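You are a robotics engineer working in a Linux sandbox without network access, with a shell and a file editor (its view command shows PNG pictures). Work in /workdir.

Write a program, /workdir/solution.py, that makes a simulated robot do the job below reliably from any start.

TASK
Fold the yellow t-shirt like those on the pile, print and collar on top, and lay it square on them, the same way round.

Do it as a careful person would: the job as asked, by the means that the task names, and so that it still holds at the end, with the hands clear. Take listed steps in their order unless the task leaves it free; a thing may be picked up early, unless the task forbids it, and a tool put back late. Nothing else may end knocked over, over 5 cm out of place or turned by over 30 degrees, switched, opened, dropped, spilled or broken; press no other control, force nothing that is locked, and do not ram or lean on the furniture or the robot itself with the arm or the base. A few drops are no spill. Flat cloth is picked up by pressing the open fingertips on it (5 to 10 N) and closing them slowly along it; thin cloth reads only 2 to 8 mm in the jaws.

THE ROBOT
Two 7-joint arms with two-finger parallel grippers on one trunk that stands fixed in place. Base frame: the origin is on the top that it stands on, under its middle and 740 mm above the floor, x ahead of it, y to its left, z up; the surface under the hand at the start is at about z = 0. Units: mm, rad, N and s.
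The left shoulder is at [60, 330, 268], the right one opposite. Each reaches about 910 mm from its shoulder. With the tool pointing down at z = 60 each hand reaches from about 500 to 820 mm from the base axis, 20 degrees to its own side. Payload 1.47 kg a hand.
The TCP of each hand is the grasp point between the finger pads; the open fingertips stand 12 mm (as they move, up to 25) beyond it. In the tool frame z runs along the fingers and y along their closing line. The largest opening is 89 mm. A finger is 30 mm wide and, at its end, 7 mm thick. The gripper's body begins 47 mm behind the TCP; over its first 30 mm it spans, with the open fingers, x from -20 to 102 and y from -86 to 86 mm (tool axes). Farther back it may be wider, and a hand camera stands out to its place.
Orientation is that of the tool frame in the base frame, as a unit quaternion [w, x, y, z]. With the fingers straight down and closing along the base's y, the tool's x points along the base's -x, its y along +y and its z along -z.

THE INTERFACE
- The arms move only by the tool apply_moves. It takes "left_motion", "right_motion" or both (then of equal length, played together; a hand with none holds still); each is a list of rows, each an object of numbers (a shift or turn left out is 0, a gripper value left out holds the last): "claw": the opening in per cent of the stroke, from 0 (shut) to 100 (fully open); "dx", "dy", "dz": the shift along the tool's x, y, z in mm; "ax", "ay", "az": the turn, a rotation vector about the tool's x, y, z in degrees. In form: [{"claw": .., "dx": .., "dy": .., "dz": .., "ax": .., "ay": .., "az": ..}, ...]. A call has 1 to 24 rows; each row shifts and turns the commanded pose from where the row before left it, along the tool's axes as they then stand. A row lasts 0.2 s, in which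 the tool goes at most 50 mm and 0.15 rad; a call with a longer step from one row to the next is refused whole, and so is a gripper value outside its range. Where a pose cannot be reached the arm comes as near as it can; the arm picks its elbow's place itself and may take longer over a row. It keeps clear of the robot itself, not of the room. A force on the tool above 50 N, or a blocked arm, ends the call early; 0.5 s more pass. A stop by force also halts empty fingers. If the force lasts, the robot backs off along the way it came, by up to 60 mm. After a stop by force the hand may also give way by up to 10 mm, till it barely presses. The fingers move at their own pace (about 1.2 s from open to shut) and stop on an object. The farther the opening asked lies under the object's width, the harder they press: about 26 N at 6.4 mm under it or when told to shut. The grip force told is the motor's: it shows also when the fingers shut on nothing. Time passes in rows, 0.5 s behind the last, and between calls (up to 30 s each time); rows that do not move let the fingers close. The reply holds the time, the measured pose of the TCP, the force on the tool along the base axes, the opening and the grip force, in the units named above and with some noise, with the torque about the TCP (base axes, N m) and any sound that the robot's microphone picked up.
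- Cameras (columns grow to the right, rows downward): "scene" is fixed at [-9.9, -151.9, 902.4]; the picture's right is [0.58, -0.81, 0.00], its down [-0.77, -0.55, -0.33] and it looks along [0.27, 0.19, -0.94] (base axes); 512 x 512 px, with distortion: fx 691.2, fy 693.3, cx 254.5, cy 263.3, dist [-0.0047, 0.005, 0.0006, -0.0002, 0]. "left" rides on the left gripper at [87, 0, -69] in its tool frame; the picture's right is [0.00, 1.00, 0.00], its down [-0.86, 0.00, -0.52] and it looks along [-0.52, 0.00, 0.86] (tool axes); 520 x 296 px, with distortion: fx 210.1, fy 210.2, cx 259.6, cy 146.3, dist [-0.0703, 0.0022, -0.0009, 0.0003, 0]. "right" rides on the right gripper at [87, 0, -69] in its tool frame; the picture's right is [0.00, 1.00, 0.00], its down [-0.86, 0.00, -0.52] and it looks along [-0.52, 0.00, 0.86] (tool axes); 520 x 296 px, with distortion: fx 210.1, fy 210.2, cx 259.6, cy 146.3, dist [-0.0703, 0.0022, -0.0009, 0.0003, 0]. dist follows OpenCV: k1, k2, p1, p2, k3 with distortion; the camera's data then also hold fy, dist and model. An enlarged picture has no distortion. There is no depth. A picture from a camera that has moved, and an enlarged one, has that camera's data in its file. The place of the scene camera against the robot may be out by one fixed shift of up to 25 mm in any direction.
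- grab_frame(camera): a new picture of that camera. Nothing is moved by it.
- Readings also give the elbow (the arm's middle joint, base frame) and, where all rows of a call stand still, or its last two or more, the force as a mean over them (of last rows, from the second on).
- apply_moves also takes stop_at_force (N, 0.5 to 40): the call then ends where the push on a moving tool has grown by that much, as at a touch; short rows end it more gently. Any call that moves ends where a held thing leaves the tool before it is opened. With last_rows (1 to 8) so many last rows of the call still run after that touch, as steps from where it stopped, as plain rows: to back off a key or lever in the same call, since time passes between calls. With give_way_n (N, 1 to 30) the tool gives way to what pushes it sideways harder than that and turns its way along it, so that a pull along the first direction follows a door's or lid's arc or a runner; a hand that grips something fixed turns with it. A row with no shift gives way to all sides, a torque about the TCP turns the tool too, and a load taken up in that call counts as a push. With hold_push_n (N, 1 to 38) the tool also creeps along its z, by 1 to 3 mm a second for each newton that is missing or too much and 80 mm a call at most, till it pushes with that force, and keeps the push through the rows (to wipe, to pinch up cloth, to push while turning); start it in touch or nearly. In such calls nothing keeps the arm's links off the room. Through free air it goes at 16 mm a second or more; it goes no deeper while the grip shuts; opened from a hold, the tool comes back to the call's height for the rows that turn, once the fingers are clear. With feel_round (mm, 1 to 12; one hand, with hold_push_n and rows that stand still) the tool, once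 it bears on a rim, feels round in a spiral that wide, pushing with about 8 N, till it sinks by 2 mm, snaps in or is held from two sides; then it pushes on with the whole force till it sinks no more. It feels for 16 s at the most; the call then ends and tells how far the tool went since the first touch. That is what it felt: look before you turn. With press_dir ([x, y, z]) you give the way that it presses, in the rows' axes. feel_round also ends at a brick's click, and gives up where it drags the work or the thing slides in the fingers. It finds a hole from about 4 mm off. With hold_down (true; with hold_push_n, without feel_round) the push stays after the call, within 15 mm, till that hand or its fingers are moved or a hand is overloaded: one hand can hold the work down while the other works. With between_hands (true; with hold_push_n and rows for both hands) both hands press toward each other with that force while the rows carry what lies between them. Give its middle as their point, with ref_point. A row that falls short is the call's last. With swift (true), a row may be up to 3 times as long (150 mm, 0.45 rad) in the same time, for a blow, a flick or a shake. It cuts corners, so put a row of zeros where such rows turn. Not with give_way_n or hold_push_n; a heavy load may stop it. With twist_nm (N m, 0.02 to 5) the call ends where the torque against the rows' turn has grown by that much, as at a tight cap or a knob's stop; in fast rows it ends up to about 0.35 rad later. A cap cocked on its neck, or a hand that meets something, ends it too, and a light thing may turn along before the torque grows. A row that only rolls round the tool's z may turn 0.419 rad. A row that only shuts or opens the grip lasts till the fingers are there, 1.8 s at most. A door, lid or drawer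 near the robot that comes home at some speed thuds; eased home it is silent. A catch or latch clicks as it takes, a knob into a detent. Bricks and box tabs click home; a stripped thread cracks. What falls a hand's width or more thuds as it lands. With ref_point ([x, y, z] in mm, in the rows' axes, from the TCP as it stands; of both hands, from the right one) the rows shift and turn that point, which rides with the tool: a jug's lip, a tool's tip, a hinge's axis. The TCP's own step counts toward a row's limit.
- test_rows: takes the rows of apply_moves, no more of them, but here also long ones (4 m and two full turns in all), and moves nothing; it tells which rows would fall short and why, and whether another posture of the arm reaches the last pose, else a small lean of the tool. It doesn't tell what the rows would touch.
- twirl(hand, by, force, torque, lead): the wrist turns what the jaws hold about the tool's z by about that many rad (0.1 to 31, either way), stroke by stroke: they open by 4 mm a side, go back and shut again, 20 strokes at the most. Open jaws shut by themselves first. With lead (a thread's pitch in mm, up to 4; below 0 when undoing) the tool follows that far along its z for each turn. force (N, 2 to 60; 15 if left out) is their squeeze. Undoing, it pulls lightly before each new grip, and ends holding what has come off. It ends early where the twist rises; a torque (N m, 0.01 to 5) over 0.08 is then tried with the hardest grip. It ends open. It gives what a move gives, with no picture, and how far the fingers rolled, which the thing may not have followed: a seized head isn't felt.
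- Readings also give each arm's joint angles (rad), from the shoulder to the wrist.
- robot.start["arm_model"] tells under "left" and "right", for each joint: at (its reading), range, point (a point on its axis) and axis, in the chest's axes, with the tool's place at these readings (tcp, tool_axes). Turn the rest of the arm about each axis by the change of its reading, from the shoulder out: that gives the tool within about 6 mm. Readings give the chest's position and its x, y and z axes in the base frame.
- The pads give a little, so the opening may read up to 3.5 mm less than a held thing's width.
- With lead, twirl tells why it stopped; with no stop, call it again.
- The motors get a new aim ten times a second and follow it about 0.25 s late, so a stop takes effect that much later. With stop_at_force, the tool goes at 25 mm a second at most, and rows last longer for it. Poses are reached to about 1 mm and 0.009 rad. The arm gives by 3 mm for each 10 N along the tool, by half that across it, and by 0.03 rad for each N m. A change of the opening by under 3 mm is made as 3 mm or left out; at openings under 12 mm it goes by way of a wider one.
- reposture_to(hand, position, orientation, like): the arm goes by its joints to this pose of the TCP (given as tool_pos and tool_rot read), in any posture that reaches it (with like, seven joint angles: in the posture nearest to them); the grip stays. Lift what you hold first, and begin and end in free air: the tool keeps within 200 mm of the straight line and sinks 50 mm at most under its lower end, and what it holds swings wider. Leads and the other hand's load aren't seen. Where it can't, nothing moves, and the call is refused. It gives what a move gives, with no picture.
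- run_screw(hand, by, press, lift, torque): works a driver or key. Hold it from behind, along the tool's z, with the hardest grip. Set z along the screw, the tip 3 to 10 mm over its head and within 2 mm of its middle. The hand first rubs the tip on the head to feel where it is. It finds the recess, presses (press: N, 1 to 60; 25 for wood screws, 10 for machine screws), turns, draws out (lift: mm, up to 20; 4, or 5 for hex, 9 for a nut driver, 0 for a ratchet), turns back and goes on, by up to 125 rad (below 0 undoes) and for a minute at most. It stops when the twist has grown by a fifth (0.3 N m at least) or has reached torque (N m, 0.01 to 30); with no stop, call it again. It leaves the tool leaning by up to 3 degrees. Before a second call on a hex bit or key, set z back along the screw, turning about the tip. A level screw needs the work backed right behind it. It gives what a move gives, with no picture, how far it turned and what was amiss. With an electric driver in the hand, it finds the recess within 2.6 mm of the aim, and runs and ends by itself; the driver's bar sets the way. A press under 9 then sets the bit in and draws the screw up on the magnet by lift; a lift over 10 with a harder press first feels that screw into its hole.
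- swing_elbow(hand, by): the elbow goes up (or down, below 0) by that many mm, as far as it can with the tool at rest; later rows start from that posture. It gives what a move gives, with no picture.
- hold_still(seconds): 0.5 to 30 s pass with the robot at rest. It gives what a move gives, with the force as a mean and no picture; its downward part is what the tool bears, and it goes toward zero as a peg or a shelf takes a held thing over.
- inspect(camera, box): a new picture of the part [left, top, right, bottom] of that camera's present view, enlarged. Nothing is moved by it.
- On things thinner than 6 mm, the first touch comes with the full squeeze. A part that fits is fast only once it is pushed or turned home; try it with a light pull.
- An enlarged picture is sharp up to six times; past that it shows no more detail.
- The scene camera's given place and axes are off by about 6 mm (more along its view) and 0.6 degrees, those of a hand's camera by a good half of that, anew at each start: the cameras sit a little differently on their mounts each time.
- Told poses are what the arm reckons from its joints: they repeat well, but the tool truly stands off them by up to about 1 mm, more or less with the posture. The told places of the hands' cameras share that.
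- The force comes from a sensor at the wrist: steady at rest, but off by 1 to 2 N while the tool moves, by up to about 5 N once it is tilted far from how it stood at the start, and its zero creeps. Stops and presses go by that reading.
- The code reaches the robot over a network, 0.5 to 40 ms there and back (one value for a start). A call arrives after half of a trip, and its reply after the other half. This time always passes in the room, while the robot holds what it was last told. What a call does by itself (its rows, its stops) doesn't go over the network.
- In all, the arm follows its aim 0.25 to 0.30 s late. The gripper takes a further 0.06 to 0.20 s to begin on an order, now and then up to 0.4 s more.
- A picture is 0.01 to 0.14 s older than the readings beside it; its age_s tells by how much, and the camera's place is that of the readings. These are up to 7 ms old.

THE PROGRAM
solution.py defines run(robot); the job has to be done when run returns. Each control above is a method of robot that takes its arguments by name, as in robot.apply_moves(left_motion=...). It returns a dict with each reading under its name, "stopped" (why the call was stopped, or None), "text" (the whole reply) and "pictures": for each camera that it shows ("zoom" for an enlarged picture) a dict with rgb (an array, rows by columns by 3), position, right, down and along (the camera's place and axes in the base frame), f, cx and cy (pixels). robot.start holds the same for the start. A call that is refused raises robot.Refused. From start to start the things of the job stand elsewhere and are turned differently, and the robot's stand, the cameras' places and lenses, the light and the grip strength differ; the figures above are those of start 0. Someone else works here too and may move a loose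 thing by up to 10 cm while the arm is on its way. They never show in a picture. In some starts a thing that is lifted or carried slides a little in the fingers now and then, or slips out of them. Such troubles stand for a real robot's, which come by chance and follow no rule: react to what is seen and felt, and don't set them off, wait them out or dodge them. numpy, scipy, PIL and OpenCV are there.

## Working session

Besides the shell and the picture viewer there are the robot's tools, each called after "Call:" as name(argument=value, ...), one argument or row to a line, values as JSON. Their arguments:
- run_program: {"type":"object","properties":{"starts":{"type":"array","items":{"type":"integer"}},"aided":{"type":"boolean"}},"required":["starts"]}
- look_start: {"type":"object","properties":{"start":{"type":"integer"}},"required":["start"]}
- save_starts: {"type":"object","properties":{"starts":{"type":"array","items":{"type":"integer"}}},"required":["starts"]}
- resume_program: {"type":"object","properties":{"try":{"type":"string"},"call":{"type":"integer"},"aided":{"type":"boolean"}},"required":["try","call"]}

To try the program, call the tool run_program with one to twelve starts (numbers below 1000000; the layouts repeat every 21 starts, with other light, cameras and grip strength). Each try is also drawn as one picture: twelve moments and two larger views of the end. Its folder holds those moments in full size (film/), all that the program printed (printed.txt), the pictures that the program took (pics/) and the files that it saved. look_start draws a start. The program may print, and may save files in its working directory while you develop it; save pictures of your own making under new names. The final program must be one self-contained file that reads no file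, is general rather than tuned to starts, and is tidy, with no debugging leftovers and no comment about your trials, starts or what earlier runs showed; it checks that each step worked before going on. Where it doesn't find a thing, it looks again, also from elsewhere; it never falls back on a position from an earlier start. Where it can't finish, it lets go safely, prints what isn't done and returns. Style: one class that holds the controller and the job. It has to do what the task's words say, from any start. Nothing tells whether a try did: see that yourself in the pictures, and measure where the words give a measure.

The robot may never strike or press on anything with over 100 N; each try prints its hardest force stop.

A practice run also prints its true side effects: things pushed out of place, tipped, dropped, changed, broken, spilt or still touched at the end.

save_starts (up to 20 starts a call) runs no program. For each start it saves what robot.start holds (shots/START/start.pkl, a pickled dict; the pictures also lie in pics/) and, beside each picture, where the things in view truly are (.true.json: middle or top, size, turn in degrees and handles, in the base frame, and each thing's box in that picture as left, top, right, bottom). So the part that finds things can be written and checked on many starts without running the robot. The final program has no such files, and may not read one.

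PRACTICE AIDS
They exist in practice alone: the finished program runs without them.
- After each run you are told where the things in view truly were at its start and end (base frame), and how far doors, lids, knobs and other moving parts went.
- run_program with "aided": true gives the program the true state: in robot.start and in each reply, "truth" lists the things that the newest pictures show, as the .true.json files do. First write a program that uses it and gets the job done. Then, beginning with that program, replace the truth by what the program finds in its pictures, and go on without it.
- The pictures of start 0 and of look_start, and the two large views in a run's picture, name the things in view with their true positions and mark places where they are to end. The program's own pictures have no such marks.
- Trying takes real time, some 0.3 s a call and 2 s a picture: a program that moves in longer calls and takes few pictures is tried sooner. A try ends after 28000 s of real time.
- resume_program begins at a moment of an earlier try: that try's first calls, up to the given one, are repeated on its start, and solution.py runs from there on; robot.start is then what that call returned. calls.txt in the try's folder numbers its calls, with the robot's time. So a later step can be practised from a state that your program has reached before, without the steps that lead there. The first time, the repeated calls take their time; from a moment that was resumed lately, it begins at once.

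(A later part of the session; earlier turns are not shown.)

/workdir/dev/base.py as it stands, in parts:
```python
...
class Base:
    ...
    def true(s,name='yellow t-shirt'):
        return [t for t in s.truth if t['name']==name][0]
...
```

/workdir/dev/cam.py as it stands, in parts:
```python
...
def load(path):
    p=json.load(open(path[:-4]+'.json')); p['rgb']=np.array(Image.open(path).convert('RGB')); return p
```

```bash
cd /workdir; cat src/5_see.py
```

```text
    # ---------------------------------------------------------------------- seeing

    @staticmethod
    def project(picture, points):
        offset = points - np.array(picture["position"])
        depth = np.maximum(offset @ picture["along"], 1.0)
        x, y = offset @ picture["right"] / depth, offset @ picture["down"] / depth
        if "dist" in picture:
            square = np.minimum(x * x + y * y, 3.0)
            gain = 1 + picture["dist"][0] * square + picture["dist"][1] * square ** 2
            x, y = x * gain, y * gain
        return np.stack([picture["cx"] + picture["f"] * x, picture["cy"] + picture.get("fy", picture["f"]) * y], -1)

    def colours(self, view, z):
        """Masks on the table's grid, for things at height z: yellow cloth, blue print, table.

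        Of the pictures in a view, a later one counts wherever it shows the place.
        """
        flat = np.zeros(GRID + (3,), np.float32)
        for picture in view:
            pixels = self.project(picture, np.dstack([self.cells, np.full(GRID, z)])).astype(np.float32)
            shown = ((pixels > 1) & (pixels < np.array(picture["rgb"].shape[1::-1]) - 2)).all(-1)
            flat[shown] = cv2.remap(cv2.GaussianBlur(picture["rgb"], (0, 0), 0.7), pixels, None, cv2.INTER_LINEAR)[shown]
        red, green, blue = np.moveaxis(flat, -1, 0)
        yellow = (green > 1.6 * blue) & (red > 0.9 * green) & (red < 1.7 * green) & (red > 40)
        printed = (blue > 1.25 * green) & (red > 0.72 * green) & (blue > 45)
        table = (green > 1.22 * red) & (blue > 1.1 * red) & (blue < 1.35 * green) & (green > 35)
        x, y = np.moveaxis(self.cells, -1, 0)
        inside = (x < self.far + 20) & (y > self.ends[0] - 20) & (y < self.ends[1] + 20)
        return yellow & inside, ndimage.binary_opening(printed & inside), table

    @staticmethod
    def blobs(mask, least):
        """The connected parts of a mask with at least that area, the largest first."""
        labels, _ = ndimage.label(mask)
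        areas = np.bincount(labels.ravel())[1:] * CELL ** 2
        return [labels == index + 1 for index in np.argsort(-areas) if areas[index] >= least]

    @staticmethod
    def solid(yellow, printed):
        mask = ndimage.binary_closing(yellow | printed, iterations=2)
        return ndimage.binary_opening(ndimage.binary_fill_holes(mask), iterations=1)

    def snap(self, hand, target):
        """A view from a hand's camera: its whole picture, and the part round a target enlarged."""
        wide = self.robot.grab_frame(camera=hand)["pictures"][hand]
        size = np.array(wide["rgb"].shape[1::-1])
        corner = np.clip(self.project(wide, target) - 0.3 * size, 0, 0.4 * size)
        box = np.r_[corner, corner + 0.6 * size].astype(int).tolist()
        return [wide, self.robot.inspect(camera=hand, box=box)["pictures"]["zoom"]]

    def look(self, target, ahead, height):
        """Brings a hand's camera over a target, or somewhat ahead of it. Returns the hand and its view."""
        choices = []
        for hand in HANDS:
            poses = np.array([[0, 0, 0, yaw, pitch, 0] for yaw in YAWS for pitch in (-12, -18, -24)], float)
            poses[:, :3] = above(target + [ahead, 0, 0], height) - tool_frame(poses)[1] @ [87, 0, -69 - FINGER]
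            joints, short = self.upright_posture(hand, poses)
            balls = self.balls(hand, joints)
            other = self.balls(OTHER[hand], self.upright_posture(OTHER[hand], self.rest_pose(OTHER[hand]))[0])
            costs = 10 * (self.strain(joints, balls, short, self.pile) + self.clash(balls, RADII, other, RADII))
            costs += abs(poses[:, 3]) / 30 - poses[:, 4] / 12 - SIDE[hand] * target[1] / 2000
            choices.append((costs.min(), hand, poses[costs.argmin()]))
        _, hand, pose = min(choices, key=lambda choice: choice[0])
        self.hover({hand: [pose]}, 100)
        return hand, self.snap(hand, target)

    def survey(self):
        """Measures the table with both cameras. Returns where prints and yellow things lie."""
        for hand in sorted(HANDS, key=lambda hand: -SIDE[hand] * self.aim[hand][1]):
            self.travel(hand, np.array([450.0, 220.0 * SIDE[hand], 460.0, 0.0, -20.0, 0.0]))
        self.set_claws(HANDS, 0)
        views = [[self.robot.grab_frame(camera=hand)["pictures"][hand]] for hand in HANDS]
        table = np.logical_or(*[self.colours(view, 0.0)[2] for view in views])
        table = self.cells[self.blobs(ndimage.binary_opening(table, iterations=3), 0)[0]]
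        self.ends = tuple(np.percentile(table[:, 1], [0.1, 99.9]))
        self.far = np.median([table[abs(table[:, 1] - y) < 20, 0].max() for y in np.arange(-300, 301, 50)])
        prints, things = [], []
        for view in views:
            yellow, printed, _ = self.colours(view, 45.0)
            prints += [self.cells[blob] for blob in self.blobs(ndimage.binary_closing(printed, iterations=4), 1200)]
            things += [self.cells[blob] for blob in self.blobs(self.solid(yellow, printed), 9000)]
        return [[points.mean(0) for points in sorted(found, key=len, reverse=True)] for found in (prints, things)]

    def print_centre(self, view, z, near):
        """The middle of the print that lies nearest to a place."""
        printed = ndimage.binary_closing(self.colours(view, z)[1], iterations=3)
        centres = [self.cells[blob].mean(0) for blob in self.blobs(ndimage.binary_fill_holes(printed), 4000)]
        return min(centres, key=lambda centre: length(centre - near), default=None)

    def fit_pile(self, view, top, near):
        """The folded shirt whose print lies nearest to a place, or None."""
        mark = self.print_centre(view, top, near)
        if mark is None:
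            return None
        mask = self.solid(*self.colours(view, top)[:2]) & (length(self.cells - mark) < 230)
        cores = [self.cells[blob] for blob in self.blobs(ndimage.binary_opening(mask, iterations=8), 20000)]
        if not cores:
            return None
        core = min(cores, key=lambda points: length(points - mark).min())
        centre, size, angle = cv2.minAreaRect(core.astype(np.float32))
        collar = max(angle + np.arange(0, 360, 90), key=lambda turn: unit(turn) @ (centre - mark))
        lie = Lie(np.array(centre), unit(collar))
        points = local(lie, self.cells[mask])
        points = points[(abs(points) < abs(local(lie, core)).max(0) + 14).all(1)]
        low, high = np.percentile(points, [0.1, 99.9], axis=0)
        if len(points) * CELL ** 2 < 0.82 * np.prod(high - low) or not 150 < min(size) < max(size) < 290:
            return None
        return Pile(placed(lie, *(low + high) / 2), wrap(collar), *(high - low + CELL), top)

    def measure_pile(self, near, top=None):
        """Looks at the pile from straight above; without a top, also from aside for its height."""
        for _ in range(3):
            hand, view = self.look(above(near, top or 50), 0, 470.0)
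            if top is None:
                self.glide({hand: [self.aim[hand] + [40, -110 * SIDE[hand], 0, 0, 0, 0]]})
                top = self.triangulate(view, self.snap(hand, above(near, 50)), near)
            pile = self.fit_pile(view, top, near) if top is not None else None
            if pile is None or length(pile.centre - near) < 70:
                return pile
            near = pile.centre
        return pile

    def triangulate(self, first, second, near):
        """The height of a print that two views show."""
        z = 50.0
        marks = [self.print_centre(view, z, near) for view in (first, second)]
        if marks[0] is None or marks[1] is None:
            return None
        slopes = [(np.array(view[0]["position"][:2]) - mark) / (view[0]["position"][2] - z)
                  for view, mark in zip((first, second), marks)]
        apart = slopes[0] - slopes[1]
        z += (marks[1] - marks[0]) @ apart / (apart @ apart)
        return z if 5 < z < 200 else None

    def find_pile(self):
        """Finds the pile and the shirt anywhere on the table."""
        for _ in range(2):
            prints, things = self.survey()
            for near in prints[:3] + things[:3]:
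                pile = self.measure_pile(near)
                if pile is not None:
                    self.pile = pile
                    self.spot = next((thing for thing in things if pile_distance(pile, thing) > 60), self.spot)
                    return
        raise Mishap("the pile is not in sight")

    def check_pile(self):
        pile = self.measure_pile(self.pile.centre, self.pile.top)
        if pile is None:
            self.find_pile()
        else:
            self.pile = pile

    def cloth_in(self, view):
        """The loose shirt in a view, or None."""
        yellow, printed, _ = self.colours(view, 5.0)
        eye = np.array(view[0]["position"])
        corners = pile_corners(self.pile, 12)
        corners = np.vstack([corners, eye[:2] + (corners - eye[:2]) * (eye[2] - 5) / (eye[2] - self.pile.top)])
        hidden = np.zeros(GRID, np.uint8)
        cv2.fillConvexPoly(hidden, cv2.convexHull(((corners - ORIGIN) / CELL)[:, ::-1].astype(np.int32)), 1)
        found = self.blobs(self.solid(yellow, printed) & (hidden == 0), 12000)
        if not found:
            return None
        contours, _ = cv2.findContours(found[0].astype(np.uint8), cv2.RETR_EXTERNAL, cv2.CHAIN_APPROX_NONE)
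        outline = ORIGIN + CELL * max(contours, key=len)[:, 0, ::-1]
        return Cloth(self.cells[found[0]], outline, self.cells[printed & found[0]])

    def see_shirt(self):
        """Looks at the shirt from above, searching for it if need be."""
        for attempt in range(4):
            over = above([self.middle_line(), np.clip(self.spot[1], -520, 520)], 0)
            cloth = self.cloth_in(self.look(over, 90, 590.0)[1])
            if cloth is None:
                self.find_pile()
                continue
            self.spot = (cloth.outline.min(0) + cloth.outline.max(0)) / 2
            if abs(self.spot[1] - over[1]) < 130 or attempt == 3:
                return cloth
        raise Mishap("the shirt is not in sight")

    # ---------------------------------------------------------------------- shapes

    def nip(self, cloth, tip, reach=36.0):
        """Where to pinch a corner of the cloth, and the closing line across it."""
        points = cloth.points[cloth.points[:, 0] < self.far - 8]
        distances = length(points - tip)
        place = points[distances < distances.min() + reach].mean(0)
        inward = points[distances < distances.min() + 2 * reach].mean(0) - place
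        return place, heading(inward) + 90

    @staticmethod
    def far_ends(cloth):
        """The two points of the outline that lie farthest apart, the left one first."""
        hull = cv2.convexHull(cloth.outline.astype(np.float32))[:, 0].astype(float)
        distances = length(hull[:, None] - hull)
        return sorted(hull[list(np.unravel_index(distances.argmax(), distances.shape))], key=lambda end: -end[1])

    def find_hem(self, cloth):
        """The hem's right and left corner, seen toward the collar, if the hem lies free."""
        corners = cv2.approxPolyDP(cloth.outline.astype(np.float32), 4.0, True)[:, 0].astype(float)
        best, least = None, 0.16
        for right, left in product(corners, repeat=2):
            if not 0.6 < length(left - right) / SHIRT_WIDTH < 1.08:
                continue
            lie = self.hem_lie([right, left])
            along, aside = local(lie, cloth.points).T
            low, high = self.edges(lie, cloth, 30, 60)
            if along.min() < -20 or not 0.86 < (high - low) / SHIRT_WIDTH < 1.08:
                continue
            inside = (along > -6) & (abs(aside - (low + high) / 2) < (high - low) / 2 + 4 + 0.15 * along)
            stray = np.sum((along < 150) & ~inside) / 150
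            unfilled = [max(1 - np.sum(inside & (along > 0) & (along < depth)) * CELL ** 2 / (depth * (high - low)), 0)
                        for depth in (40, 150)]
            misfit = 3 * stray * CELL ** 2 / (high - low) + 0.5 * unfilled[0] + unfilled[1] + np.mean(along < -3)
            if misfit < least:
                best, least = [placed(lie, 0, low), placed(lie, 0, high)], misfit
        return best

    @staticmethod
    def edges(lie, cloth, start, end):
        """The right and the left edge of the cloth between two distances from the hem."""
        along, aside = local(lie, cloth.points).T
        band = aside[(along >= start) & (along < end)]
        return np.array([band.min(), band.max()]) if len(band) else np.zeros(2)

    @staticmethod
    def top_edge(lie, cloth, asides):
        along, aside = local(lie, cloth.points).T
        return np.array([along[abs(aside - at) < 3].max(initial=-50) for at in asides])

    @staticmethod
    def hem_lie(hem):
        return Lie(np.mean(hem, axis=0), -across(direction(hem[1] - hem[0])))

    def spread_lie(self, cloth, hem):
        """The middle line of a shirt that lies spread from hem to collar, else None."""
        lie = self.hem_lie(hem)
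        sides = np.array([self.edges(lie, cloth, start, start + 20) for start in range(20, 200, 20)])
        slope, offset = np.polyfit(np.arange(30, 200, 20), sides.mean(1), 1)
        guess = offset + slope * 300
        top = self.top_edge(lie, cloth, guess + np.arange(-150, 151, 3))
        lopsided = [np.std(top[at:at + 35] - top[at:at - 35:-1]) for at in range(35, 66)]
        neck = guess + 3 * (np.argmin(lopsided) - 15)
        origin = placed(lie, 0, offset)
        lie = Lie(origin, direction(placed(lie, SHIRT_LENGTH, (2 * neck + guess) / 3) - origin))
        top = self.top_edge(lie, cloth, [-115, -55, 55, 115]) / SHIRT_LENGTH
        halves = np.array([self.edges(lie, cloth, start, start + 20) for start in range(20, 340, 20)]) * [-1, 1]
        if (top > [0.87, 0.95, 0.95, 0.87]).all() and top.max() < 1.06 and halves.min() > 0.41 * SHIRT_WIDTH:
            return lie
        return None
```

```bash
cd /workdir; cat src/6_job.py
```

```text
    # ------------------------------------------------------------ room on the table

    def pile_side(self, pile=None):
        return 1 if (pile or self.pile).centre[1] > 0 else -1

    def room(self, pile):
        """How far the free part of the table reaches toward the pile's side."""
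        return np.min(self.pile_side(pile) * pile_corners(pile)[:, 1]) - 50

    def middle_line(self):
        return min(360.0, self.far - 185)

    def room_needed(self):
        return np.interp(self.middle_line(), [275, 350], [170, 135])

    def work_centre(self):
        """The middle of the place where the shirt is folded."""
        end = min(self.room(self.pile), SHIRT_LENGTH / 2)
        return np.array([self.middle_line(), self.pile_side() * (end - SHIRT_LENGTH / 2)])

    def wide_centre(self, reach):
        """The y about which the shirt may reach that far to either side."""
        return self.pile_side() * min(self.room(self.pile) - reach, 0)

    # ------------------------------------------------------------------- spreading

    def trail(self, cloth, tip):
        """Lifts the shirt by one corner and draws it out, so that its lowest corner trails."""
        place, jaws = self.nip(cloth, tip)
        middle = np.array([min(390.0, self.far - 130), self.wide_centre(285)])
        choices = []
        for hand in sorted(HANDS, key=lambda hand: length(SHOULDER[hand][:2] - place - [0, 0])):
            for way in (-SIDE[hand], SIDE[hand]):
                start = middle - [0, 250 * way]
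                course = [(place, 130), ((place + start) / 2, 400), (start, 540), (start + [0, 170 * way], 350),
                          (start + [0, 370 * way], 150), (start + [0, 530 * way], 25)]
                points = [{hand: Way(above(*point), bias=0.4)} for point in course]
                choices.append([self.approach({hand: (place, jaws)}), points, self.leaving(points[-1])])
        grasp, draw, retreat = self.best_plan(choices, self.pile)
        self.pinch(grasp, 50)
        self.glide(draw)
        end = self.aim[next(iter(draw))][:2]
        self.release(retreat)
        self.spot = middle
        return end

    def stretch(self, most):
        """Draws the hands apart until the cloth between them is taut. Returns how far each went."""
        before = {hand: self.aim[hand].copy() for hand in HANDS}
        outward = direction((before["left"] - before["right"]) * [1, 1, 0, 0, 0, 0])
        self.glide({hand: [before[hand] + SIDE[hand] * most * outward] for hand in HANDS}, 10, stop_at_force=2.5)
        return length((self.aim["left"] - self.aim["right"])[:2]) / 2 - length((before["left"] - before["right"])[:2]) / 2

    def spread(self, cloth, tips):
        """Lifts the shirt by two corners, pulls it taut and lays it down away from the robot."""
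        spots = dict(zip(HANDS, sorted((self.nip(cloth, tip) for tip in tips), key=lambda spot: -spot[0][1])))
        apart = spots["left"][0] - spots["right"][0]
        centre, line, span = spots["right"][0] + apart / 2, heading(apart), length(apart)
        jaws = [spots[hand][1] - line for hand in HANDS]
        end = min(self.far - 35, 515.0)
        start = max(end - 280, 235.0)
        y = self.wide_centre(245)
        wide = max(span, 460.0)

        def both(x, z, width):
            return self.pair(np.array([x, y]), z, 90, width, jaws, 0.02, bias=0.4)

        grasp, lift, lay, retreat = self.best_plan([[
            self.approach(spots),
            [self.pair(centre, 120, line, span - 10, jaws), both(350, 380, span - 10)],
            [both(x, z, wide) for x, z in ((350, 380), (start, 340), (start, 295), (start + 170, 140), (end, 22))],
            self.leaving(both(end, 22, wide), (10, 0)),
        ]], self.pile)
        self.pinch(grasp)
        self.glide(lift)
        self.stretch(max(490 - span, 30) / 2)
        slack = (wide - (self.aim["left"][1] - self.aim["right"][1])) / 2 + 3
        shifts = {hand: (0, -SIDE[hand] * slack) for hand in HANDS}
        self.glide(self.shifted(lay, shifts), 38)
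        held = [self.aim[hand][:2] for hand in HANDS]
        self.release(self.shifted(retreat, shifts))
        self.spot = np.array([end - 150, y])
        return held

    def laying(self, cloth, hem, face_up):
        """The ways to lift the shirt by its hem and lay it print down across the table."""
        body = self.hem_lie(hem).axis
        inward = across(body)
        places = [self.nip(cloth, corner, 33)[0] for corner in hem]
        centre, span = np.mean(places, axis=0), length(places[1] - places[0]) - 2
        goal = Lie(self.work_centre(), np.array([0.0, self.pile_side()]))
        choices = []
        for order in (1, -1):
            line = 90 + wrap(heading(order * inward) - 90)
            if abs(line - 90) > 115:
                continue
            last = 90 + wrap(heading(order * across(goal.axis)) + 180 * face_up - 90)
            jaws = (45 * order, -45 * order)
            spots = {hand: (place, line + turn) for hand, place, turn in zip(HANDS, places[::-order], jaws)}
            crest = np.clip(centre + 170 * body, [330, -200], [420, 200])
            lift = [self.pair(centre + 35 * body, 120, line, span, jaws),
                    self.pair((centre + 35 * body + crest) / 2, 330, line, span, jaws)]
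            turn = self.wheel((crest, placed(goal, SHIRT_LENGTH / 2 + 30, 0)), 455, (line, last), span, jaws)
            lay = [self.pair(placed(goal, SHIRT_LENGTH / 2 - back, 0), z, last, span, jaws)
                   for back, z in ((-30, 425), (-10, 390), (175, 225), (305, 90), (375, 30))]
            lay.append(self.pair(placed(goal, 15 - SHIRT_LENGTH / 2, 0), 16, last, span, jaws, 0.3, 0.2 * goal.axis))
            cost = abs(line - last) + abs(line - 90)
            choices.append((cost, [self.approach(spots), lift + turn[:1], turn[1:], lay,
                                   self.leaving(lay[-1], -8 * goal.axis)]))
        return [stages for _, stages in sorted(choices, key=lambda choice: choice[0])]

    def lay_out(self, cloth, hem, face_up):
        grasp, lift, turn, lay, retreat = self.best_plan(self.laying(cloth, hem, face_up), self.pile)
        self.pinch(grasp)
        self.glide(lift, 40)
        self.glide(turn, 30)
        self.settle(1.5)
        self.glide(lay, 34)
        self.release(retreat)
        self.spot = self.work_centre()

    @staticmethod
    def sleeve_tips(cloth, held):
        """The tips of both sleeves, of a shirt that was laid down by a sleeve and a hem's corner."""
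        lie = Lie(np.mean(held, axis=0), across(direction(held[0] - held[1])))
        free = cloth.outline[local(lie, cloth.outline)[:, 0].argmax()]
        end = max(held, key=lambda place: length(place - free))
        return [free, cloth.outline[(cloth.outline @ (end - free)).argmax()]]

    def flatten(self):
        """Works on the shirt until it lies spread and print down. Returns the cloth and its lie."""
        trails, spreads, held, face_up = 0, 0, [], False
        for _ in range(22):
            cloth = self.see_shirt()
            hem = self.find_hem(cloth)
            ends = self.far_ends(cloth)
            shows_print = len(cloth.printed) * CELL ** 2 > 150
            try:
                if hem:
                    lie = self.spread_lie(cloth, hem)
                    if lie and not shows_print and self.lies_ready(lie):
                        return cloth, lie
                    if shows_print:
                        base = self.hem_lie(hem)
                        face_up = local(base, cloth.printed)[:, 0].mean() < local(base, cloth.points)[:, 0].max() - 40
                    self.lay_out(cloth, hem, face_up)
                    trails, spreads, held, face_up = 0, 0, [], False
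                elif 0 < spreads < 3:
                    held = self.spread(cloth, self.sleeve_tips(cloth, held))
                    spreads, face_up = spreads + 1, not shows_print
                elif trails >= 2 and length(ends[0] - ends[1]) > 440:
                    held = self.spread(cloth, ends)
                    trails, spreads = 0, 1
                else:
                    origin = held[0] if len(held) == 1 else cloth.points.mean(0)
                    held = [self.trail(cloth, cloth.outline[length(cloth.outline - origin).argmax()])]
                    trails, spreads = trails + 1, 0
            except Mishap as mishap:
                self.note(mishap)
                self.recover()
        raise Mishap("the shirt would not lie flat")

    def lies_ready(self, lie):
        middle = placed(lie, SHIRT_LENGTH / 2, 0)
        return lie.axis[1] * self.pile_side() > 0.96 and (abs(middle - self.work_centre()) < [35, 60]).all()

    def note(self, *words):
        pass

    # --------------------------------------------------------------------- folding

    def crease_seen(self, hand, lie, side, along):
        """How far off the middle the crease lies beside a hand that holds a flap, or None."""
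        yellow, _, table = self.colours([self.robot.grab_frame(camera=hand)["pictures"][hand]], 8.0)
        edge = self.cells[ndimage.binary_opening(yellow) & ndimage.binary_dilation(table, iterations=3)]
        points = local(lie, edge) * [1, side]
        points = points[(abs(points[:, 0] - along) < 35) & (points[:, 1] > 55) & (points[:, 1] < 150)]
        return np.median(points[:, 1]) + 2 if len(points) > 15 else None

    def turning(self, starts, ways, inward, jaws, top=22.0):
        """The stages that pinch a flap at starts {hand: place} and turn it over by ways {hand: distance}."""
        arc = [{hand: Way(above(start + share * ways[hand] * inward, rise * ways[hand] + z), jaws, 0.5,
                          -lean * inward, 3.0) for hand, start in starts.items()}
               for share, rise, z, lean in ((0.15, 0.26, 5, 0.1), (0.5, 0.42, 12, 0.2), (0.87, 0.2, top - 4, 0.3),
                                            (1, 0, top, 0.3))]
        spots = {hand: (start, jaws) for hand, start in starts.items()}
        return [self.approach(spots), arc, self.leaving(arc[-1], 45 * inward, 0)]

    def fold_side(self, cloth, lie, side, creases):
        """Turns one side over onto the back, with its crease that far off the middle at hem and sleeve."""
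        points = local(lie, cloth.outline[cloth.outline[:, 0] < self.far - 4]) * [1, side]
        corner = [0, (self.edges(lie, cloth, 30, 60) * side).max()]
        sleeve = points[(points @ [0.4, 0.92]).argmax()]
        inward = -side * across(lie.axis)
        hands = HANDS[::-self.pile_side()]
        starts = {hand: self.nip(cloth, placed(lie, along, side * aside), 34)[0] - 6 * inward
                  for hand, (along, aside) in zip(hands, (corner, sleeve))}
        picks = {hand: local(lie, start + 17 * inward) * [1, side] for hand, start in starts.items()}
        creases = dict(zip(hands, creases))
        ways = {hand: max(2 * (picks[hand][1] - creases[hand]) - SIDE_BEND - 20, 35) + 17 for hand in HANDS}
        grasp, turn, retreat = self.best_plan([self.turning(starts, ways, inward, heading(inward))], self.pile)
        self.pinch(grasp, 40, inward)
        self.glide(turn, 25)
        shifts = {}
        for hand in HANDS:
            crease = self.crease_seen(hand, lie, side, np.clip(picks[hand][0] + 20, 50, 350))
            shifts[hand] = inward * (20 if crease is None else np.clip(2 * (crease - creases[hand]), -10, 60))
            self.note("crease", hand, picks[hand], crease, creases[hand])
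        self.glide(self.shifted({hand: turn[hand][-1:] for hand in HANDS}, shifts), 15)
        self.release(self.shifted(retreat, shifts), 35)

    def tuck(self, lie, along, side, edge, beyond):
        """Turns in a tip that sticks out beyond the strip's edge."""
        inward = -side * across(lie.axis)
        start = placed(lie, along, side * (edge + max(beyond - 10, 11)))
        hands = sorted(HANDS, key=lambda hand: length(SHOULDER[hand][:2] - start))
        choices = [self.turning({hand: start}, {hand: 2 * beyond + 35}, inward, heading(lie.axis)) for hand in hands]
        grasp, turn, retreat = self.best_plan(choices, self.pile)
        self.pinch(grasp)
        self.glide(turn, 25)
        self.release(retreat, 35)

    def strip_lie(self, cloth, lie):
        """The middle line of the strip, and its edges row by row."""
        for _ in range(2):
            sides = np.array([self.edges(lie, cloth, row - 5, row + 5) for row in ROWS])
            first, second = (np.median(half.mean(1)) for half in np.array_split(sides, 2))
            start, end = (placed(lie, half.mean(), aside) for half, aside in zip(np.array_split(ROWS, 2), (first, second)))
            lie = Lie(start, direction(end - start))
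            lie = Lie(placed(lie, np.percentile(local(lie, cloth.points)[:, 0], 1) - 4, 0), lie.axis)
        return lie, np.array([self.edges(lie, cloth, row - 5, row + 5) for row in ROWS]) * [-1, 1]

    def fold_sides(self, cloth, lie):
        """Folds the spread shirt into a strip as wide as the pile. Returns the cloth and its lie."""
        first = 1 if across(lie.axis)[0] > 0 else -1
        for side in (first, -first):
            self.fold_side(cloth, lie, side, self.pile.width / 2 + np.array([-4, 3]))
            cloth = self.see_shirt()
        return self.tidy(cloth, lie)

    def tidy(self, cloth, lie):
        for attempt in range(4):
            lie, halves = self.strip_lie(cloth, lie)
            self.note("strip", *halves[::3].T.round())
            edge = np.median(halves[len(ROWS) // 2:], axis=0)
            row, column = np.unravel_index((halves - edge).argmax(), halves.shape)
            beyond = halves[row, column] - edge[column]
            if beyond < 9:
                break
            self.tuck(lie, ROWS[row], 2 * column - 1, edge[column], beyond)
            cloth = self.see_shirt()
        return cloth, lie

    def shoulders(self, cloth, lie, depth):
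        """Where to pinch the two corners beside the collar, that far inside the edge."""
        total = local(lie, cloth.points)[:, 0].max()
        sides = self.edges(lie, cloth, total - 65, total - 40) + [15, -15]
        return np.array([[self.top_edge(lie, cloth, sides).min() - depth, aside] for aside in sides])

    def halve(self, cloth, lie):
        """Turns the shoulders over onto the hem. Returns the cloth and its new lie."""
        starts = [placed(lie, *pick) for pick in self.shoulders(cloth, lie, 9)]
        choices = []
        for order in (1, -1):
            places = dict(zip(HANDS, starts[::order]))
            ways = {hand: local(lie, place)[0] - 27 for hand, place in places.items()}
            choices.append(self.turning(places, ways, -lie.axis, heading(lie.axis), 24))
        grasp, turn, retreat = self.best_plan(choices, self.pile)
        self.pinch(grasp, 42, -lie.axis)
        self.glide(turn, 28)
        self.release(retreat, 35)
        return self.see_packet(Lie(lie.origin, -lie.axis))

    def see_packet(self, lie):
        """The halved shirt and its lie, from the fold toward the collar."""
        cloth = self.see_shirt()
        start, end = np.percentile(local(lie, cloth.points)[:, 0], [0.5, 99.9])
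        middle = np.median([self.edges(lie, cloth, row, row + 10) for row in np.arange(start + 10, end - 40, 10)], 0)
        return cloth, Lie(placed(lie, start, middle.mean()), lie.axis)

    def stacking(self, lie, picks, total, pile):
        """The stages that lift the packet by its open end and lay it on a pile."""
        last = 90 + wrap(pile.collar, 180)
        order = 1 if abs(wrap(last - pile.collar - 90)) < 90 else -1
        line = 90 + wrap(heading(order * across(lie.axis)) - 90)
        line = line if abs(line - last) < 180 else line - 360 * np.sign(line - last)
        places = [placed(lie, *pick) for pick in picks[::-order]]
        centre, span = np.mean(places, axis=0), length(places[0] - places[1]) + 2
        along, aside = np.mean(picks, axis=0)
        target = Lie(placed(pile_lie(pile), -total / 2, aside), unit(pile.collar))
        hang = along - 19
        jaws = (90, 90)
        crest = centre - 90 * lie.axis
        lift = [self.pair(centre - 40 * lie.axis, 90, line, span, jaws)]
        lift += self.wheel((crest, placed(target, -15, 0)), pile.top + hang + 60, (line, last), span, jaws)
        lay = [self.pair(placed(target, share * hang, 0), pile.top + rise * hang + 26, last, span, jaws, firm,
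                         -lean * target.axis, 2)
               for share, rise, firm, lean in ((-0.08, 0.88, 0.1, 0), (0.3, 0.68, 0.1, 0.1), (0.7, 0.36, 0.3, 0.3),
                                               (1, 0, 0.5, 0.5))]
        spots = {hand: (place, line + turn) for hand, place, turn in zip(HANDS, places, jaws)}
        return [self.approach(spots), lift[:1], lift[1:], lay, self.leaving(lay[-1], 48 * target.axis, 0)]

    def stack(self, cloth, lie):
        total = local(lie, cloth.points)[:, 0].max()
        picks = self.shoulders(cloth, lie, 12)
        self.note("picks", picks.ravel(), total)
        self.check_pile()
        if self.plan(self.stacking(lie, picks, total, self.pile), self.pile).strain > BEARABLE:
            self.bring_pile(cloth)
        grasp, peel, lift, lay, retreat = self.best_plan([self.stacking(lie, picks, total, self.pile)], self.pile)
        self.pinch(grasp, 46, -lie.axis, 2.6)
        self.glide(peel, 25)
        self.peek()
        self.glide(lift, 30)
        self.settle(1.0)
        self.peek()
        self.glide(lay, 20)
        self.peek()
        self.release(retreat, 35)

    def peek(self):
        for hand in HANDS:
            self.robot.grab_frame(camera=hand)

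    # ------------------------------------------------------------ sliding the pile

    def shoving(self, pile, shift):
        """The stages for either hand, and the claw, to push the pile straight by a shift."""
        face = min(pile.collar + np.arange(0, 360, 90), key=lambda turn: unit(turn) @ shift)
        inward = -unit(face)
        depth, breadth = (pile.length, pile.width)[::1 if abs(wrap(face - pile.collar, 180)) < 45 else -1]
        offset = -depth / 2 * (across(inward) @ shift) / (inward @ shift)
        offset = np.clip(offset, 50 - breadth / 2, breadth / 2 - 50)
        claw = min(100.0, (breadth - 2 * abs(offset) - 40) / 0.889)
        touch = pile.centre - (depth / 2 + np.interp(claw, [50, 100], [13, 9])) * inward + offset * across(inward)
        low = np.interp(claw, [50, 75, 100], [9, 5.5, -1])
        course = [(touch - 45 * inward, 120), (touch - 28 * inward, low), (touch, low), (touch + shift, low),
                  (touch + shift - 25 * inward, low), (touch + shift - 50 * inward, 130)]
        hands = sorted(HANDS, key=lambda hand: -SIDE[hand] * (touch + shift / 2)[1])
        ways = [[{hand: Way(above(*point), face + 90, 10.0, 0.4 * inward, 20.0)} for point in course] for hand in hands]
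        return [[points[:2], points[2:4], points[4:]] for points in ways], claw

    def shove(self, pile, shift):
        choices, claw = self.shoving(pile, shift)
        reach, push, leave = self.best_plan(choices, None)
        self.hover(reach, claw)
        self.glide(reach, 30)
        self.glide(push, 18)
        self.glide(leave, 30)

    def slides_clear(self, pile, shift, cloth):
        for share in np.linspace(0.1, 1, 10):
            moved = pile._replace(centre=pile.centre + share * shift)
            if (pile_distance(moved, COLUMNS[:, :2]) - COLUMNS[:, 2]).min() < 10:
                return False
            if share > 0.3 and pile_distance(moved, cloth.outline[::4]).min() < 15:
                return False
        return pile_corners(moved)[:, 0].max() < max(self.far - 5, pile_corners(pile)[:, 0].max())

    def bring_pile(self, cloth):
        """Slides the pile beside the work place, where both hands can lay the shirt on it."""
        pile, options = self.pile, []
        for face, slant, way in product(range(0, 360, 90), range(-30, 31, 5), range(40, 520, 20)):
            shift = way * unit(pile.collar + face + slant)
            moved = pile._replace(centre=pile.centre + shift)
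            ideal = [min(360.0, self.far - 135), 320 * self.pile_side(moved)]
            if self.room(moved) >= self.room_needed() + 10 and length(moved.centre - ideal) < 170:
                options.append((length(moved.centre - ideal) / 50 + way / 300 + (slant / 25) ** 2, moved))
        tried = []
        for _, moved in sorted(options, key=lambda option: option[0]):
            shift = moved.centre - pile.centre
            if len(tried) > 7 or any(length(shift - other) < 25 for other in tried) \
                    or not self.slides_clear(pile, shift, cloth):
                continue
            tried.append(shift)
            if self.can_stack(moved) and self.can_shove(pile, shift) and self.can_shove(moved, -shift):
                self.home = self.home or pile
                self.shove(pile, shift)
                self.pile = moved
                self.check_pile()
                return
        raise Mishap("there is no place for the pile within reach of both hands")

    def can_shove(self, pile, shift):
        return any(self.plan(stages, None).strain < BEARABLE for stages in self.shoving(pile, shift)[0])

    def can_stack(self, pile):
        side = self.pile_side(pile)
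        lie = Lie(np.array([self.middle_line(), side * (self.room_needed() - pile.length)]), np.array([0.0, -side]))
        picks = np.array([[pile.length - 35, -76], [pile.length - 35, 76]])
        return self.plan(self.stacking(lie, picks, pile.length, pile), pile).strain < BEARABLE - 0.2

    def return_pile(self):
        """Slides the pile, with the shirt on it, back to where it stood."""
        if self.home is None:
            return
        self.shove(self.pile, self.home.centre - self.pile.centre)
        self.pile = self.home

    # --------------------------------------------------------------------- the job

    def run(self):
        self.find_pile()
        if self.room(self.pile) < self.room_needed():
            self.bring_pile(self.see_shirt())
        cloth, lie = self.flatten()
        cloth, lie = self.fold_sides(cloth, lie)
        self.stack(*self.halve(cloth, lie))
        self.look(above(self.pile.centre, 80), 0, 470.0)
        self.return_pile()
        self.look(above(self.pile.centre, 80), 0, 470.0)
        self.rest()


def run(robot):
    ShirtFolder(robot).run()
```

```bash
cd /workdir; cat dev/devjob.py; cat dev/offline.py; cat solution.py; cat dev/snaps.py dev/result.py dev/ed.py dev/brief.sh dev/sheet.py dev/build.sh; ls; ls tries 2>/dev/null | tail
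```

```text
import sys,time,pickle,glob,os,traceback
sys.path.insert(0,'/workdir/dev')
from job import *
np.set_printoptions(precision=1,suppress=True,linewidth=200)
class Proxy:
    def __init__(s,robot,n=0): s._r=robot; s.n=n; s.Refused=robot.Refused; s.start=robot.start; s.truth=robot.start.get('truth'); s.t=0
    def __getattr__(s,name):
        f=getattr(s._r,name)
        def g(**k):
            s.n+=1; r=f(**k)
            if r.get('truth') and r.get('pictures'): s.truth=r['truth']
            s.t=r.get('t',s.t)
            return r
        return g
STATE=('far','ends','pile','home','spot','aim','holding','extra')
class Dev(ShirtFolder):
    def __init__(s,robot,resume=None):
        s.t0=time.time(); s.extra={}
        super().__init__(Proxy(robot,resume[1] if resume else 0))
        if resume:
            f=glob.glob('/workdir/runs/%s_*/state_%03d.pkl'%resume)[0]
            for k,v in pickle.load(open(f,'rb')).items(): setattr(s,k,v)
    def save(s):
        pickle.dump({k:getattr(s,k) for k in STATE if hasattr(s,k)},open('state_%03d.pkl'%s.robot.n,'wb'))
    def note(s,*w):
        with open('log.txt','a') as f: print(f'[{time.time()-s.t0:.0f}s t={s.robot.t:.0f} c{s.robot.n}]',*w,file=f)
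    def command(s,name,**k):
        super().command(name,**k)
        q=s.now
        extra=[l for l in q['text'].split('\n') if not l.startswith(('left_','right_','chest','t:')) and 'joints allow' not in l and 'as much as was asked' not in l]
        with open('moves.txt','a') as f:
            print(f'[{time.time()-s.t0:.0f}s t={s.robot.t:.0f} c{s.robot.n}]',name,{a:(len(b) if 'motion' in a else b) for a,b in k.items() if a not in('position','orientation','like')},*[f"{h[0]}:{np.round(s.measured(h)).astype(int).tolist()} F{q[h+'_wrist_force']} T{q[h+'_wrist_torque']} o{q[h+'_opening']} q3={q[h+'_joint angles'][2]:.1f} e{np.round(q[h+'_elbow']).astype(int).tolist()}" for h in HANDS],q['stopped'] or '',extra or '',file=f)
    def shirt_truth(s):
        return next((t for t in s.robot.truth or [] if t['name']=='yellow t-shirt'),None)
    def snap(s,hand,*a):
        p=super().snap(hand,*a); t=s.shirt_truth()
        n=len(glob.glob('pics/*.png'))
        pickle.dump(dict(picture=p[-1],view=p,truth=s.robot.truth,far=s.far,ends=s.ends,pile=s.pile),open('snap_%03d.pkl'%s.robot.n,'wb'))
        if t: s.note('  true',np.round(t['own_corners'])[:,:3].astype(int).tolist(),'neck',t['neck'],t['lies_open'])
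        return p
    def plan(s,*a):
        p=super().plan(*a); s.note(f'  plan {p.cost:.0f}/{p.strain:.2f}'); return p
def traced(name,save=False):
    def f(s,*a,**k):
        if save: s.save()
        s.note('>',name,*[np.round(x) if isinstance(x,np.ndarray) else x for x in a if not isinstance(x,(Cloth,dict))])
        r=getattr(ShirtFolder,name)(s,*a,**k)
        if name in('find_pile','check_pile'): s.note('  pile',s.pile,round(s.far),np.round(s.ends))
        if name=='see_shirt': s.note('  area',len(r.points)*4,'print',len(r.printed)*4)
        if name=='stretch': s.note('  span',length((s.aim['left']-s.aim['right'])[:2]).round(),s.now['stopped'])
        if name=='pinch': s.note('  grip',[s.now[h+'_opening'] for h in a[0]])
        return r
    setattr(Dev,name,f)
for n in 'find_pile check_pile see_shirt return_pile'.split(): traced(n,True)
for n in 'halve tuck trail spread stretch lay_out fold_side stack shove bring_pile pinch'.split(): traced(n)
import sys,time; sys.path.insert(0,'/workdir/dev')
import job
from job import *
from cam import load
np.set_printoptions(precision=2,suppress=True,linewidth=170)
A=lambda *a:np.array(a,float)
LAY={0:(680,-900,600,265,-425,-96),1:(675,-620,880,204,-80,-104),2:(565,-510,990,221,534,91),3:(565,-715,780,318,348,111),4:(565,-790,685,351,310,89),5:(560,-800,700,326,253,120),6:(565,-480,1010,218,549,61),7:(565,-700,800,326,321,91),8:(665,-585,890,259,-148,-62),9:(565,-405,1100,290,692,75),10:(580,-900,590,277,111,79),11:(560,-700,800,364,349,76),12:(670,-790,700,287,-416,-79),13:(515,-450,1050,213,640,83),14:(530,-650,850,296,491,98),15:(462,-595,895,290,512,81),16:(565,-600,900,268,455,80),17:(565,-600,900,277,402,97),18:(565,-650,850,328,388,73),19:(462,-795,700,274,281,82),20:(562,-900,600,263,88,105)}
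class Off(ShirtFolder):
    def __init__(s,k=4):
        s.cells = ORIGIN + CELL * np.moveaxis(np.indices(GRID), 0, -1)
        f,a,b,x,y,t=LAY[k]; s.far=f; s.ends=(a,b); s.pile=Pile(A(x,y),wrap(t+90),229,189,62); s.home=None; s.holding=set(); s.aim={h:s.rest_pose(h) for h in HANDS}; s.log=[]
    def plan(s,st,pile):
        p=super().plan(st,pile); s.log.append((p,pile)); return p
    def pinch(s,*a): pass
    def peek(s): pass
    def settle(s,t): pass
    def hover(s,*a): pass
    def glide(s,p,*a,**k):
        for h in p: s.aim[h]=np.array(p[h][-1])
    def release(s,*a): pass
    def command(s,*a,**k): pass
    def stretch(s,m): pass
    def check_pile(s): pass
    def crease_seen(s,*a): pass
    def report(s,tag,verbose=.45):
        from why import why
        out=f"{tag}:"+','.join(f"{p.cost:.0f}/{p.strain:.2f}" for p,_ in s.log)
        if s.log and min(p.strain for p,_ in s.log)>verbose:
            p,pile=min(s.log,key=lambda a:a[0].strain); p=p._replace(paths={h:np.vstack([q[h] for q in p.paths]) for h in p.paths[0]})
            out+='\n   '+why(s,p,pile,vars(job))+'\n  '
        s.log=[]; return out
    def shape(s,poly):
        m=np.zeros(GRID,np.uint8); cv2.fillPoly(m,[((np.array(poly)-ORIGIN)/CELL)[:,::-1].astype(np.int32)],1)
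        c=cv2.findContours(m,cv2.RETR_EXTERNAL,cv2.CHAIN_APPROX_NONE)[0][0]
        return Cloth(s.cells[m>0],ORIGIN+CELL*c[:,0,::-1],[])
    def tee(s,lie,half):
        return s.shape([placed(lie,t,a) for t,a in half]+[placed(lie,t,-a) for t,a in half[::-1]])
FLAT=[(0,159),(240,159),(250,190),(350,190),(385,135),(425,58),(418,10)]
STRIP=[(0,90),(405,90),(425,58),(418,10)]
PACKET=[(203,90),(405,90),(425,58),(418,10)]
SLEEVED=[(0,159),(240,159),(300,240),(320,230)]
def attempt(f,*a):
    try: return f(*a)
    except Mishap as m: print('MISHAP',m)
if __name__=='__main__':
  for k in map(int,sys.argv[1:]):
    t=time.time(); j=Off(k); o=[f'== {k}']; s=j.pile_side()
    hy={1:200,8:180}.get(k,j.pile.centre[1]-s*330); heap=j.shape([A(300,hy)+110*unit(a) for a in range(0,360,30)])
    if j.room(j.pile)<j.room_needed(): attempt(j.bring_pile,heap); o.append(j.report(f'bring {j.pile.centre.round()}'))
    s=j.pile_side(); w=j.work_centre(); o.append(f'work {w}')
    attempt(j.trail,heap,A(200,hy+40)); o.append(j.report('trail'))
    y=j.wide_centre(285); x=min(390,j.far-130); long=j.shape([(x,y-260),(x+60,y),(x,y+250),(x-60,y)])
    for e in j.far_ends(long): attempt(j.trail,long,e); o.append(j.report('trail'))
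    attempt(j.spread,long,j.far_ends(long)); o.append(j.report('spread'))
    end=min(j.far-35,515); y=j.wide_centre(245); c=j.tee(Lie(A(max(end-300,215),y),A(1,0)),SLEEVED)
    for q in (1,-1): attempt(j.spread,c,[A(max(end-290,200),y+q*120),A(end,y-q*240)]); o.append(j.report('spread2'))
    for up in (True,False): attempt(j.lay_out,c,j.find_hem(c),up); o.append(j.report('lay'))
    for d in (s,):
        lie=Lie(w-A(0,d*212),A(0,d)); c=j.tee(lie,FLAT); hem=j.find_hem(c); l2=j.spread_lie(c,hem)
        attempt(j.lay_out,c,hem,True); o.append(j.report('\n flip'))
        for q in (1,-1): attempt(j.fold_side,c,l2,q,[86,93]); o.append(j.report('fold'))
        j.see_shirt=lambda:j.tee(lie,PACKET); attempt(j.halve,j.tee(lie,STRIP),lie); o.append(j.report('halve'))
        l3=Lie(placed(lie,400,0),-lie.axis); attempt(j.stack,j.tee(l3,PACKET),Lie(placed(l3,203,0),l3.axis)); o.append(j.report(f'stack {j.pile.centre.round()}'))
    print(' '.join(o),f'{time.time()-t:.0f}s',flush=True)
import sys; sys.path.insert(0,'/workdir/dev')
from devjob import *
def side(j):
    c=j.pile.centre
    j.rest()
    j.set_claws(HANDS,100)
    j.travel('right',np.array([c[0],c[1]-220,150,90,-40,0.]))
    j.glide({'right':[np.array([c[0],c[1]-190,70,90,-70,0.])]})
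    j.snap('right',above(c,70))
def run(robot):
    j=Dev(robot,('031',130))
    cloth=j.see_shirt(); lie=Lie(np.array([359.6,-248.2]),np.array([0,1.]))
    cloth,lie=j.tidy(cloth,lie); j.stack(*j.halve(cloth,lie)); j.look(above(j.pile.centre,80),0,470.0)
    side(j)
"snaps.py 'RUNGLOB:n1,n2|all' ... [box=x0,x1,y0,y1] [res=2] : top views of the program's looks"
import sys,glob,pickle; sys.path.insert(0,'/workdir/dev')
from cam import *
box=(60,640,-420,380); res=2; z=3; files=[]
for a in sys.argv[1:]:
    if a.startswith('box='): box=[int(v) for v in a[4:].split(',')]
    elif a.startswith('res='): res=float(a[4:])
    elif a.startswith('z='): z=float(a[2:])
    else:
        r,_,ns=a.partition(':')
        for d in sorted(glob.glob('/workdir/runs/%s*'%r)):
            fs=sorted(glob.glob(d+'/snap_*.pkl'))
            if ns.startswith('s'): fs=eval('fs[%s]'%ns[1:].replace('..',':'))
            elif ns: fs=[f for f in fs if str(int(f[-7:-4])) in ns.split(',')]
            files+=fs
ims=[]; x0,x1,y0,y1=box
px=lambda p:(int((y1-p[1])/res),int((x1-p[0])/res))
for f in files:
    d=pickle.load(open(f,'rb')); im=ortho(d['picture'],*box,res,z)[0].copy()
    for x in range(-(-x0//100)*100,x1,100): im[px((x,0))[1]-1,::5]=255
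    for y in range(-(-y0//100)*100,y1,100): im[::5,px((0,y))[0]-1]=255 if y else (255,0,0)
    for t in d['truth'] or []:
        if 'own_corners' in t:
            for n,p in zip('HHSSN',t['own_corners']+[t['neck']]): cv2.putText(im,n,(px(p)[0]-4,px(p)[1]+4),0,.4,(255,0,0),1)
    cv2.putText(im,f.split('/')[-2].replace('_start','s')+' c'+f[-7:-4],(4,14),0,.45,(255,255,255),1); ims.append(im)
cols=max(1,1650//ims[0].shape[1])
while len(ims)>cols and len(ims)%cols: ims.append(ims[0]*0)
Image.fromarray(np.vstack([np.hstack(ims[i:i+cols]) for i in range(0,len(ims),cols)])).save('/workdir/tmp/a.png')
"result.py RUN... : the last top view of the pile, rectified, beside the last zoom picture"
import sys,glob,pickle; sys.path.insert(0,'/workdir/dev')
from cam import *
rows=[]
for r in sys.argv[1:]:
  for d in sorted(glob.glob('/workdir/runs/%s*'%r)):
    fs=sorted(glob.glob(d+'/snap_*.pkl')); S=[pickle.load(open(f,'rb')) for f in fs[-2:]]
    top=S[0] if S[1]['picture']['position'][2]<300 else S[1]
    p=top['pile']; x,y=p.centre; res=.7; box=[int(v) for v in (x-160,x+160,y-160,y+160)]
    im=ortho(top['picture'],*box,res,p.top+22)[0].copy()
    px=lambda q:(int((box[3]-q[1])/res),int((box[1]-q[0])/res))
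    a=np.radians(p.collar); u=np.array([np.cos(a),np.sin(a)]); v=np.array([-u[1],u[0]])
    cv2.polylines(im,[np.array([px(p.centre+i*u*p.length/2+k*v*p.width/2) for i,k in((1,1),(1,-1),(-1,-1),(-1,1))])],True,(255,255,255),1)
    for t in top['truth'] or []:
        if 'own_corners' in t:
            for n,q in zip('HHSSN',t['own_corners']+[t['neck']]): cv2.putText(im,n,(px(q)[0]-4,px(q)[1]+4),0,.4,(255,0,0),1)
    z=S[1]['picture']['rgb']; z=cv2.resize(z,(z.shape[1]*im.shape[0]//z.shape[0],im.shape[0]))
    rows.append(np.hstack([im,z]))
Image.fromarray(np.vstack(rows)).save('/workdir/tmp/a.png')
def sub(f,a,b):
    f='/workdir/src/'+f if '/' not in f else f
    s=open(f).read(); assert s.count(a)==1,(f,a,s.count(a)); open(f,'w').write(s.replace(a,b))
def between(f,a,b,new):
    f='/workdir/src/'+f if '/' not in f else f
    s=open(f).read(); i=s.index(a); k=s.index(b,i); open(f,'w').write(s[:i]+new+s[k:])
cut -c1-330 | sed 's/ e\[[^]]*\]//g; s/ T\[[^]]*\]//g; s/apply_moves//; s/_motion//g'
import sys,glob,cv2,numpy as np,os
from PIL import Image
def sheet(files,out,cols=3,w=520,h=None):
    ims=[]
    for f in files:
        im=np.array(Image.open(f).convert('RGB')) if isinstance(f,str) else f
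        s=w/im.shape[1]
        if h: s=min(s,h/im.shape[0])
        im=cv2.resize(im,None,fx=s,fy=s,interpolation=cv2.INTER_AREA)
        if isinstance(f,str): cv2.putText(im,os.path.basename(f)[:-4],(3,14),0,.5,(255,0,0),1)
        ims.append(im)
    rows=[]
    for i in range(0,len(ims),cols):
        r=ims[i:i+cols]; H=max(a.shape[0] for a in r); row=np.zeros((H,w*cols,3),np.uint8)
        for k,a in enumerate(r): row[:a.shape[0],k*w:k*w+min(w,a.shape[1])]=a[:,:w]
        rows.append(row)
    Image.fromarray(np.vstack(rows)).save(out)
if __name__=='__main__':
    run=sorted(glob.glob('/workdir/runs/*'))[-1] if sys.argv[1]=='last' else glob.glob('/workdir/runs/%s_*'%sys.argv[1])[0]
    pat=sys.argv[2] if len(sys.argv)>2 else 'pics/*'
    fs=[f for f in sorted(glob.glob(run+'/'+pat)) if f.endswith(('.png','.jpg')) and not os.path.basename(f).startswith('000_')]
    sheet(fs,'/workdir/tmp/a.png',int(sys.argv[3]) if len(sys.argv)>3 else 3,int(sys.argv[4]) if len(sys.argv)>4 else 520)
cd /workdir; cat src/1_head.py src/2_init.py src/3_plan.py src/4_move.py src/5_see.py src/6_job.py > dev/job.py
dev
pics
runs
shots
solution.py
src
start0
tmp
```

```bash
cd /workdir; python3 - <<'E'
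import json,glob
for n in range(21):
    fs=sorted(glob.glob(f'shots/{n}/pics/*.true.json'))
    seen={}
    for f in fs:
        for t in json.load(open(f))['things']:
            seen[t['name']]=t
    print(n,[(k[:14],[round(x) for x in v.get('centre',v.get('top',[]))],[round(x) for x in v['size']],round(v.get('yaw',0))) for k,v in seen.items()])
E
```

```text
Traceback (most recent call last):
  File "<stdin>", line 8, in <module>
KeyError: 'size'
```

```bash
cd /workdir; python3 - <<'E'
import json,glob
for n in range(21):
    fs=sorted(glob.glob(f'shots/{n}/pics/*.true.json'))
    seen={}
    for f in fs:
        for t in json.load(open(f))['things']:
            seen[t['name']]=t
    print(n,[(k[:14],[round(x) for x in v.get('centre',v.get('top',[]))],[round(x) for x in v.get('size',[])],round(v.get('yaw',0))) for k,v in seen.items()])
print(json.dumps(seen)[:1500])
E
ls runs | tail -5
```

```text
0 [('yellow t-shirt', [197, -81, 26], [], 0), ('folded yellow ', [264, -432, 10], [189, 229, 21], -97)]
1 [('yellow t-shirt', [215, 195, 26], [], 0), ('folded yellow ', [203, -85, 10], [189, 229, 21], -105)]
2 [('yellow t-shirt', [349, 244, 26], [], 0), ('folded yellow ', [221, 536, 10], [189, 229, 21], 89)]
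3 [('yellow t-shirt', [253, 15, 26], [], 0), ('folded yellow ', [318, 349, 10], [189, 229, 21], 109)]
4 [('yellow t-shirt', [306, -7, 26], [], 0), ('folded yellow ', [351, 314, 10], [189, 229, 21], 88)]
5 [('yellow t-shirt', [321, -74, 26], [], 0), ('folded yellow ', [326, 259, 10], [189, 229, 21], 119)]
6 [('yellow t-shirt', [358, 182, 26], [], 0), ('folded yellow ', [221, 546, 10], [189, 229, 21], 59)]
7 [('yellow t-shirt', [309, 16, 26], [], 0), ('folded yellow ', [325, 323, 10], [189, 229, 21], 90)]
8 [('yellow t-shirt', [249, 135, 26], [], 0), ('folded yellow ', [259, -154, 10], [189, 229, 21], -64)]
9 [('yellow t-shirt', [291, 351, 26], [], 0), ('folded yellow ', [292, 696, 10], [189, 229, 21], 73)]
10 [('yellow t-shirt', [308, -216, 26], [], 0), ('folded yellow ', [278, 118, 10], [189, 229, 21], 78)]
11 [('yellow t-shirt', [235, 53, 26], [], 0), ('folded yellow ', [366, 354, 10], [189, 229, 21], 75)]
12 [('yellow t-shirt', [209, -3, 26], [], 0), ('folded yellow ', [289, -412, 10], [189, 229, 21], -81)]
13 [('yellow t-shirt', [267, 328, 26], [], 0), ('folded yellow ', [214, 648, 10], [189, 229, 21], 81)]
14 [('yellow t-shirt', [295, 28, 26], [], 0), ('folded yellow ', [294, 487, 10], [189, 229, 21], 96)]
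15 [('yellow t-shirt', [233, 148, 26], [], 0), ('folded yellow ', [292, 520, 10], [189, 229, 21], 79)]
16 [('yellow t-shirt', [247, -3, 26], [], 0), ('folded yellow ', [263, 458, 31], [189, 229, 21], 81)]
17 [('yellow t-shirt', [354, -10, 26], [], 0), ('folded yellow ', [275, 399, 10], [189, 229, 21], 96)]
18 [('yellow t-shirt', [327, -19, 26], [], 0), ('folded yellow ', [330, 390, 10], [189, 229, 21], 72)]
19 [('yellow t-shirt', [216, -133, 26], [], 0), ('folded yellow ', [275, 290, 10], [189, 229, 21], 81)]
20 [('yellow t-shirt', [332, -228, 26], [], 0), ('folded yellow ', [262, 86, 10], [189, 229, 21], 104)]
{"yellow t-shirt": {"name": "yellow t-shirt", "centre": [332.0, -228.0, 26.0], "corners": [[236.0, -132.0, 7.0], [293.0, -336.0, 8.0], [442.0, -267.0, 5.0], [397.0, -151.0, 31.0]], "top_z": 73.0, "own_corners": [[314.0, -220.0, 1.0], [346.0, -279.0, 1.0], [366.0, -316.0, 5.0], [268.0, -152.0, 1.0]], "lies_open": 0.24, "neck": [327.0, -342.0, 1.0], "box": [277, 274, 440, 460]}, "folded yellow t-shirt": {"name": "folded yellow t-shirt", "centre": [262.0, 86.0, 10.0], "size": [189.0, 229.0, 21.0], "yaw": 104.0, "tilt": 0, "foot_top_z": [-2.0, 22.0], "box": [226, 160, 377, 185]}}
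034_start4
035_start4
036_start4
037_start4
038_start4
```

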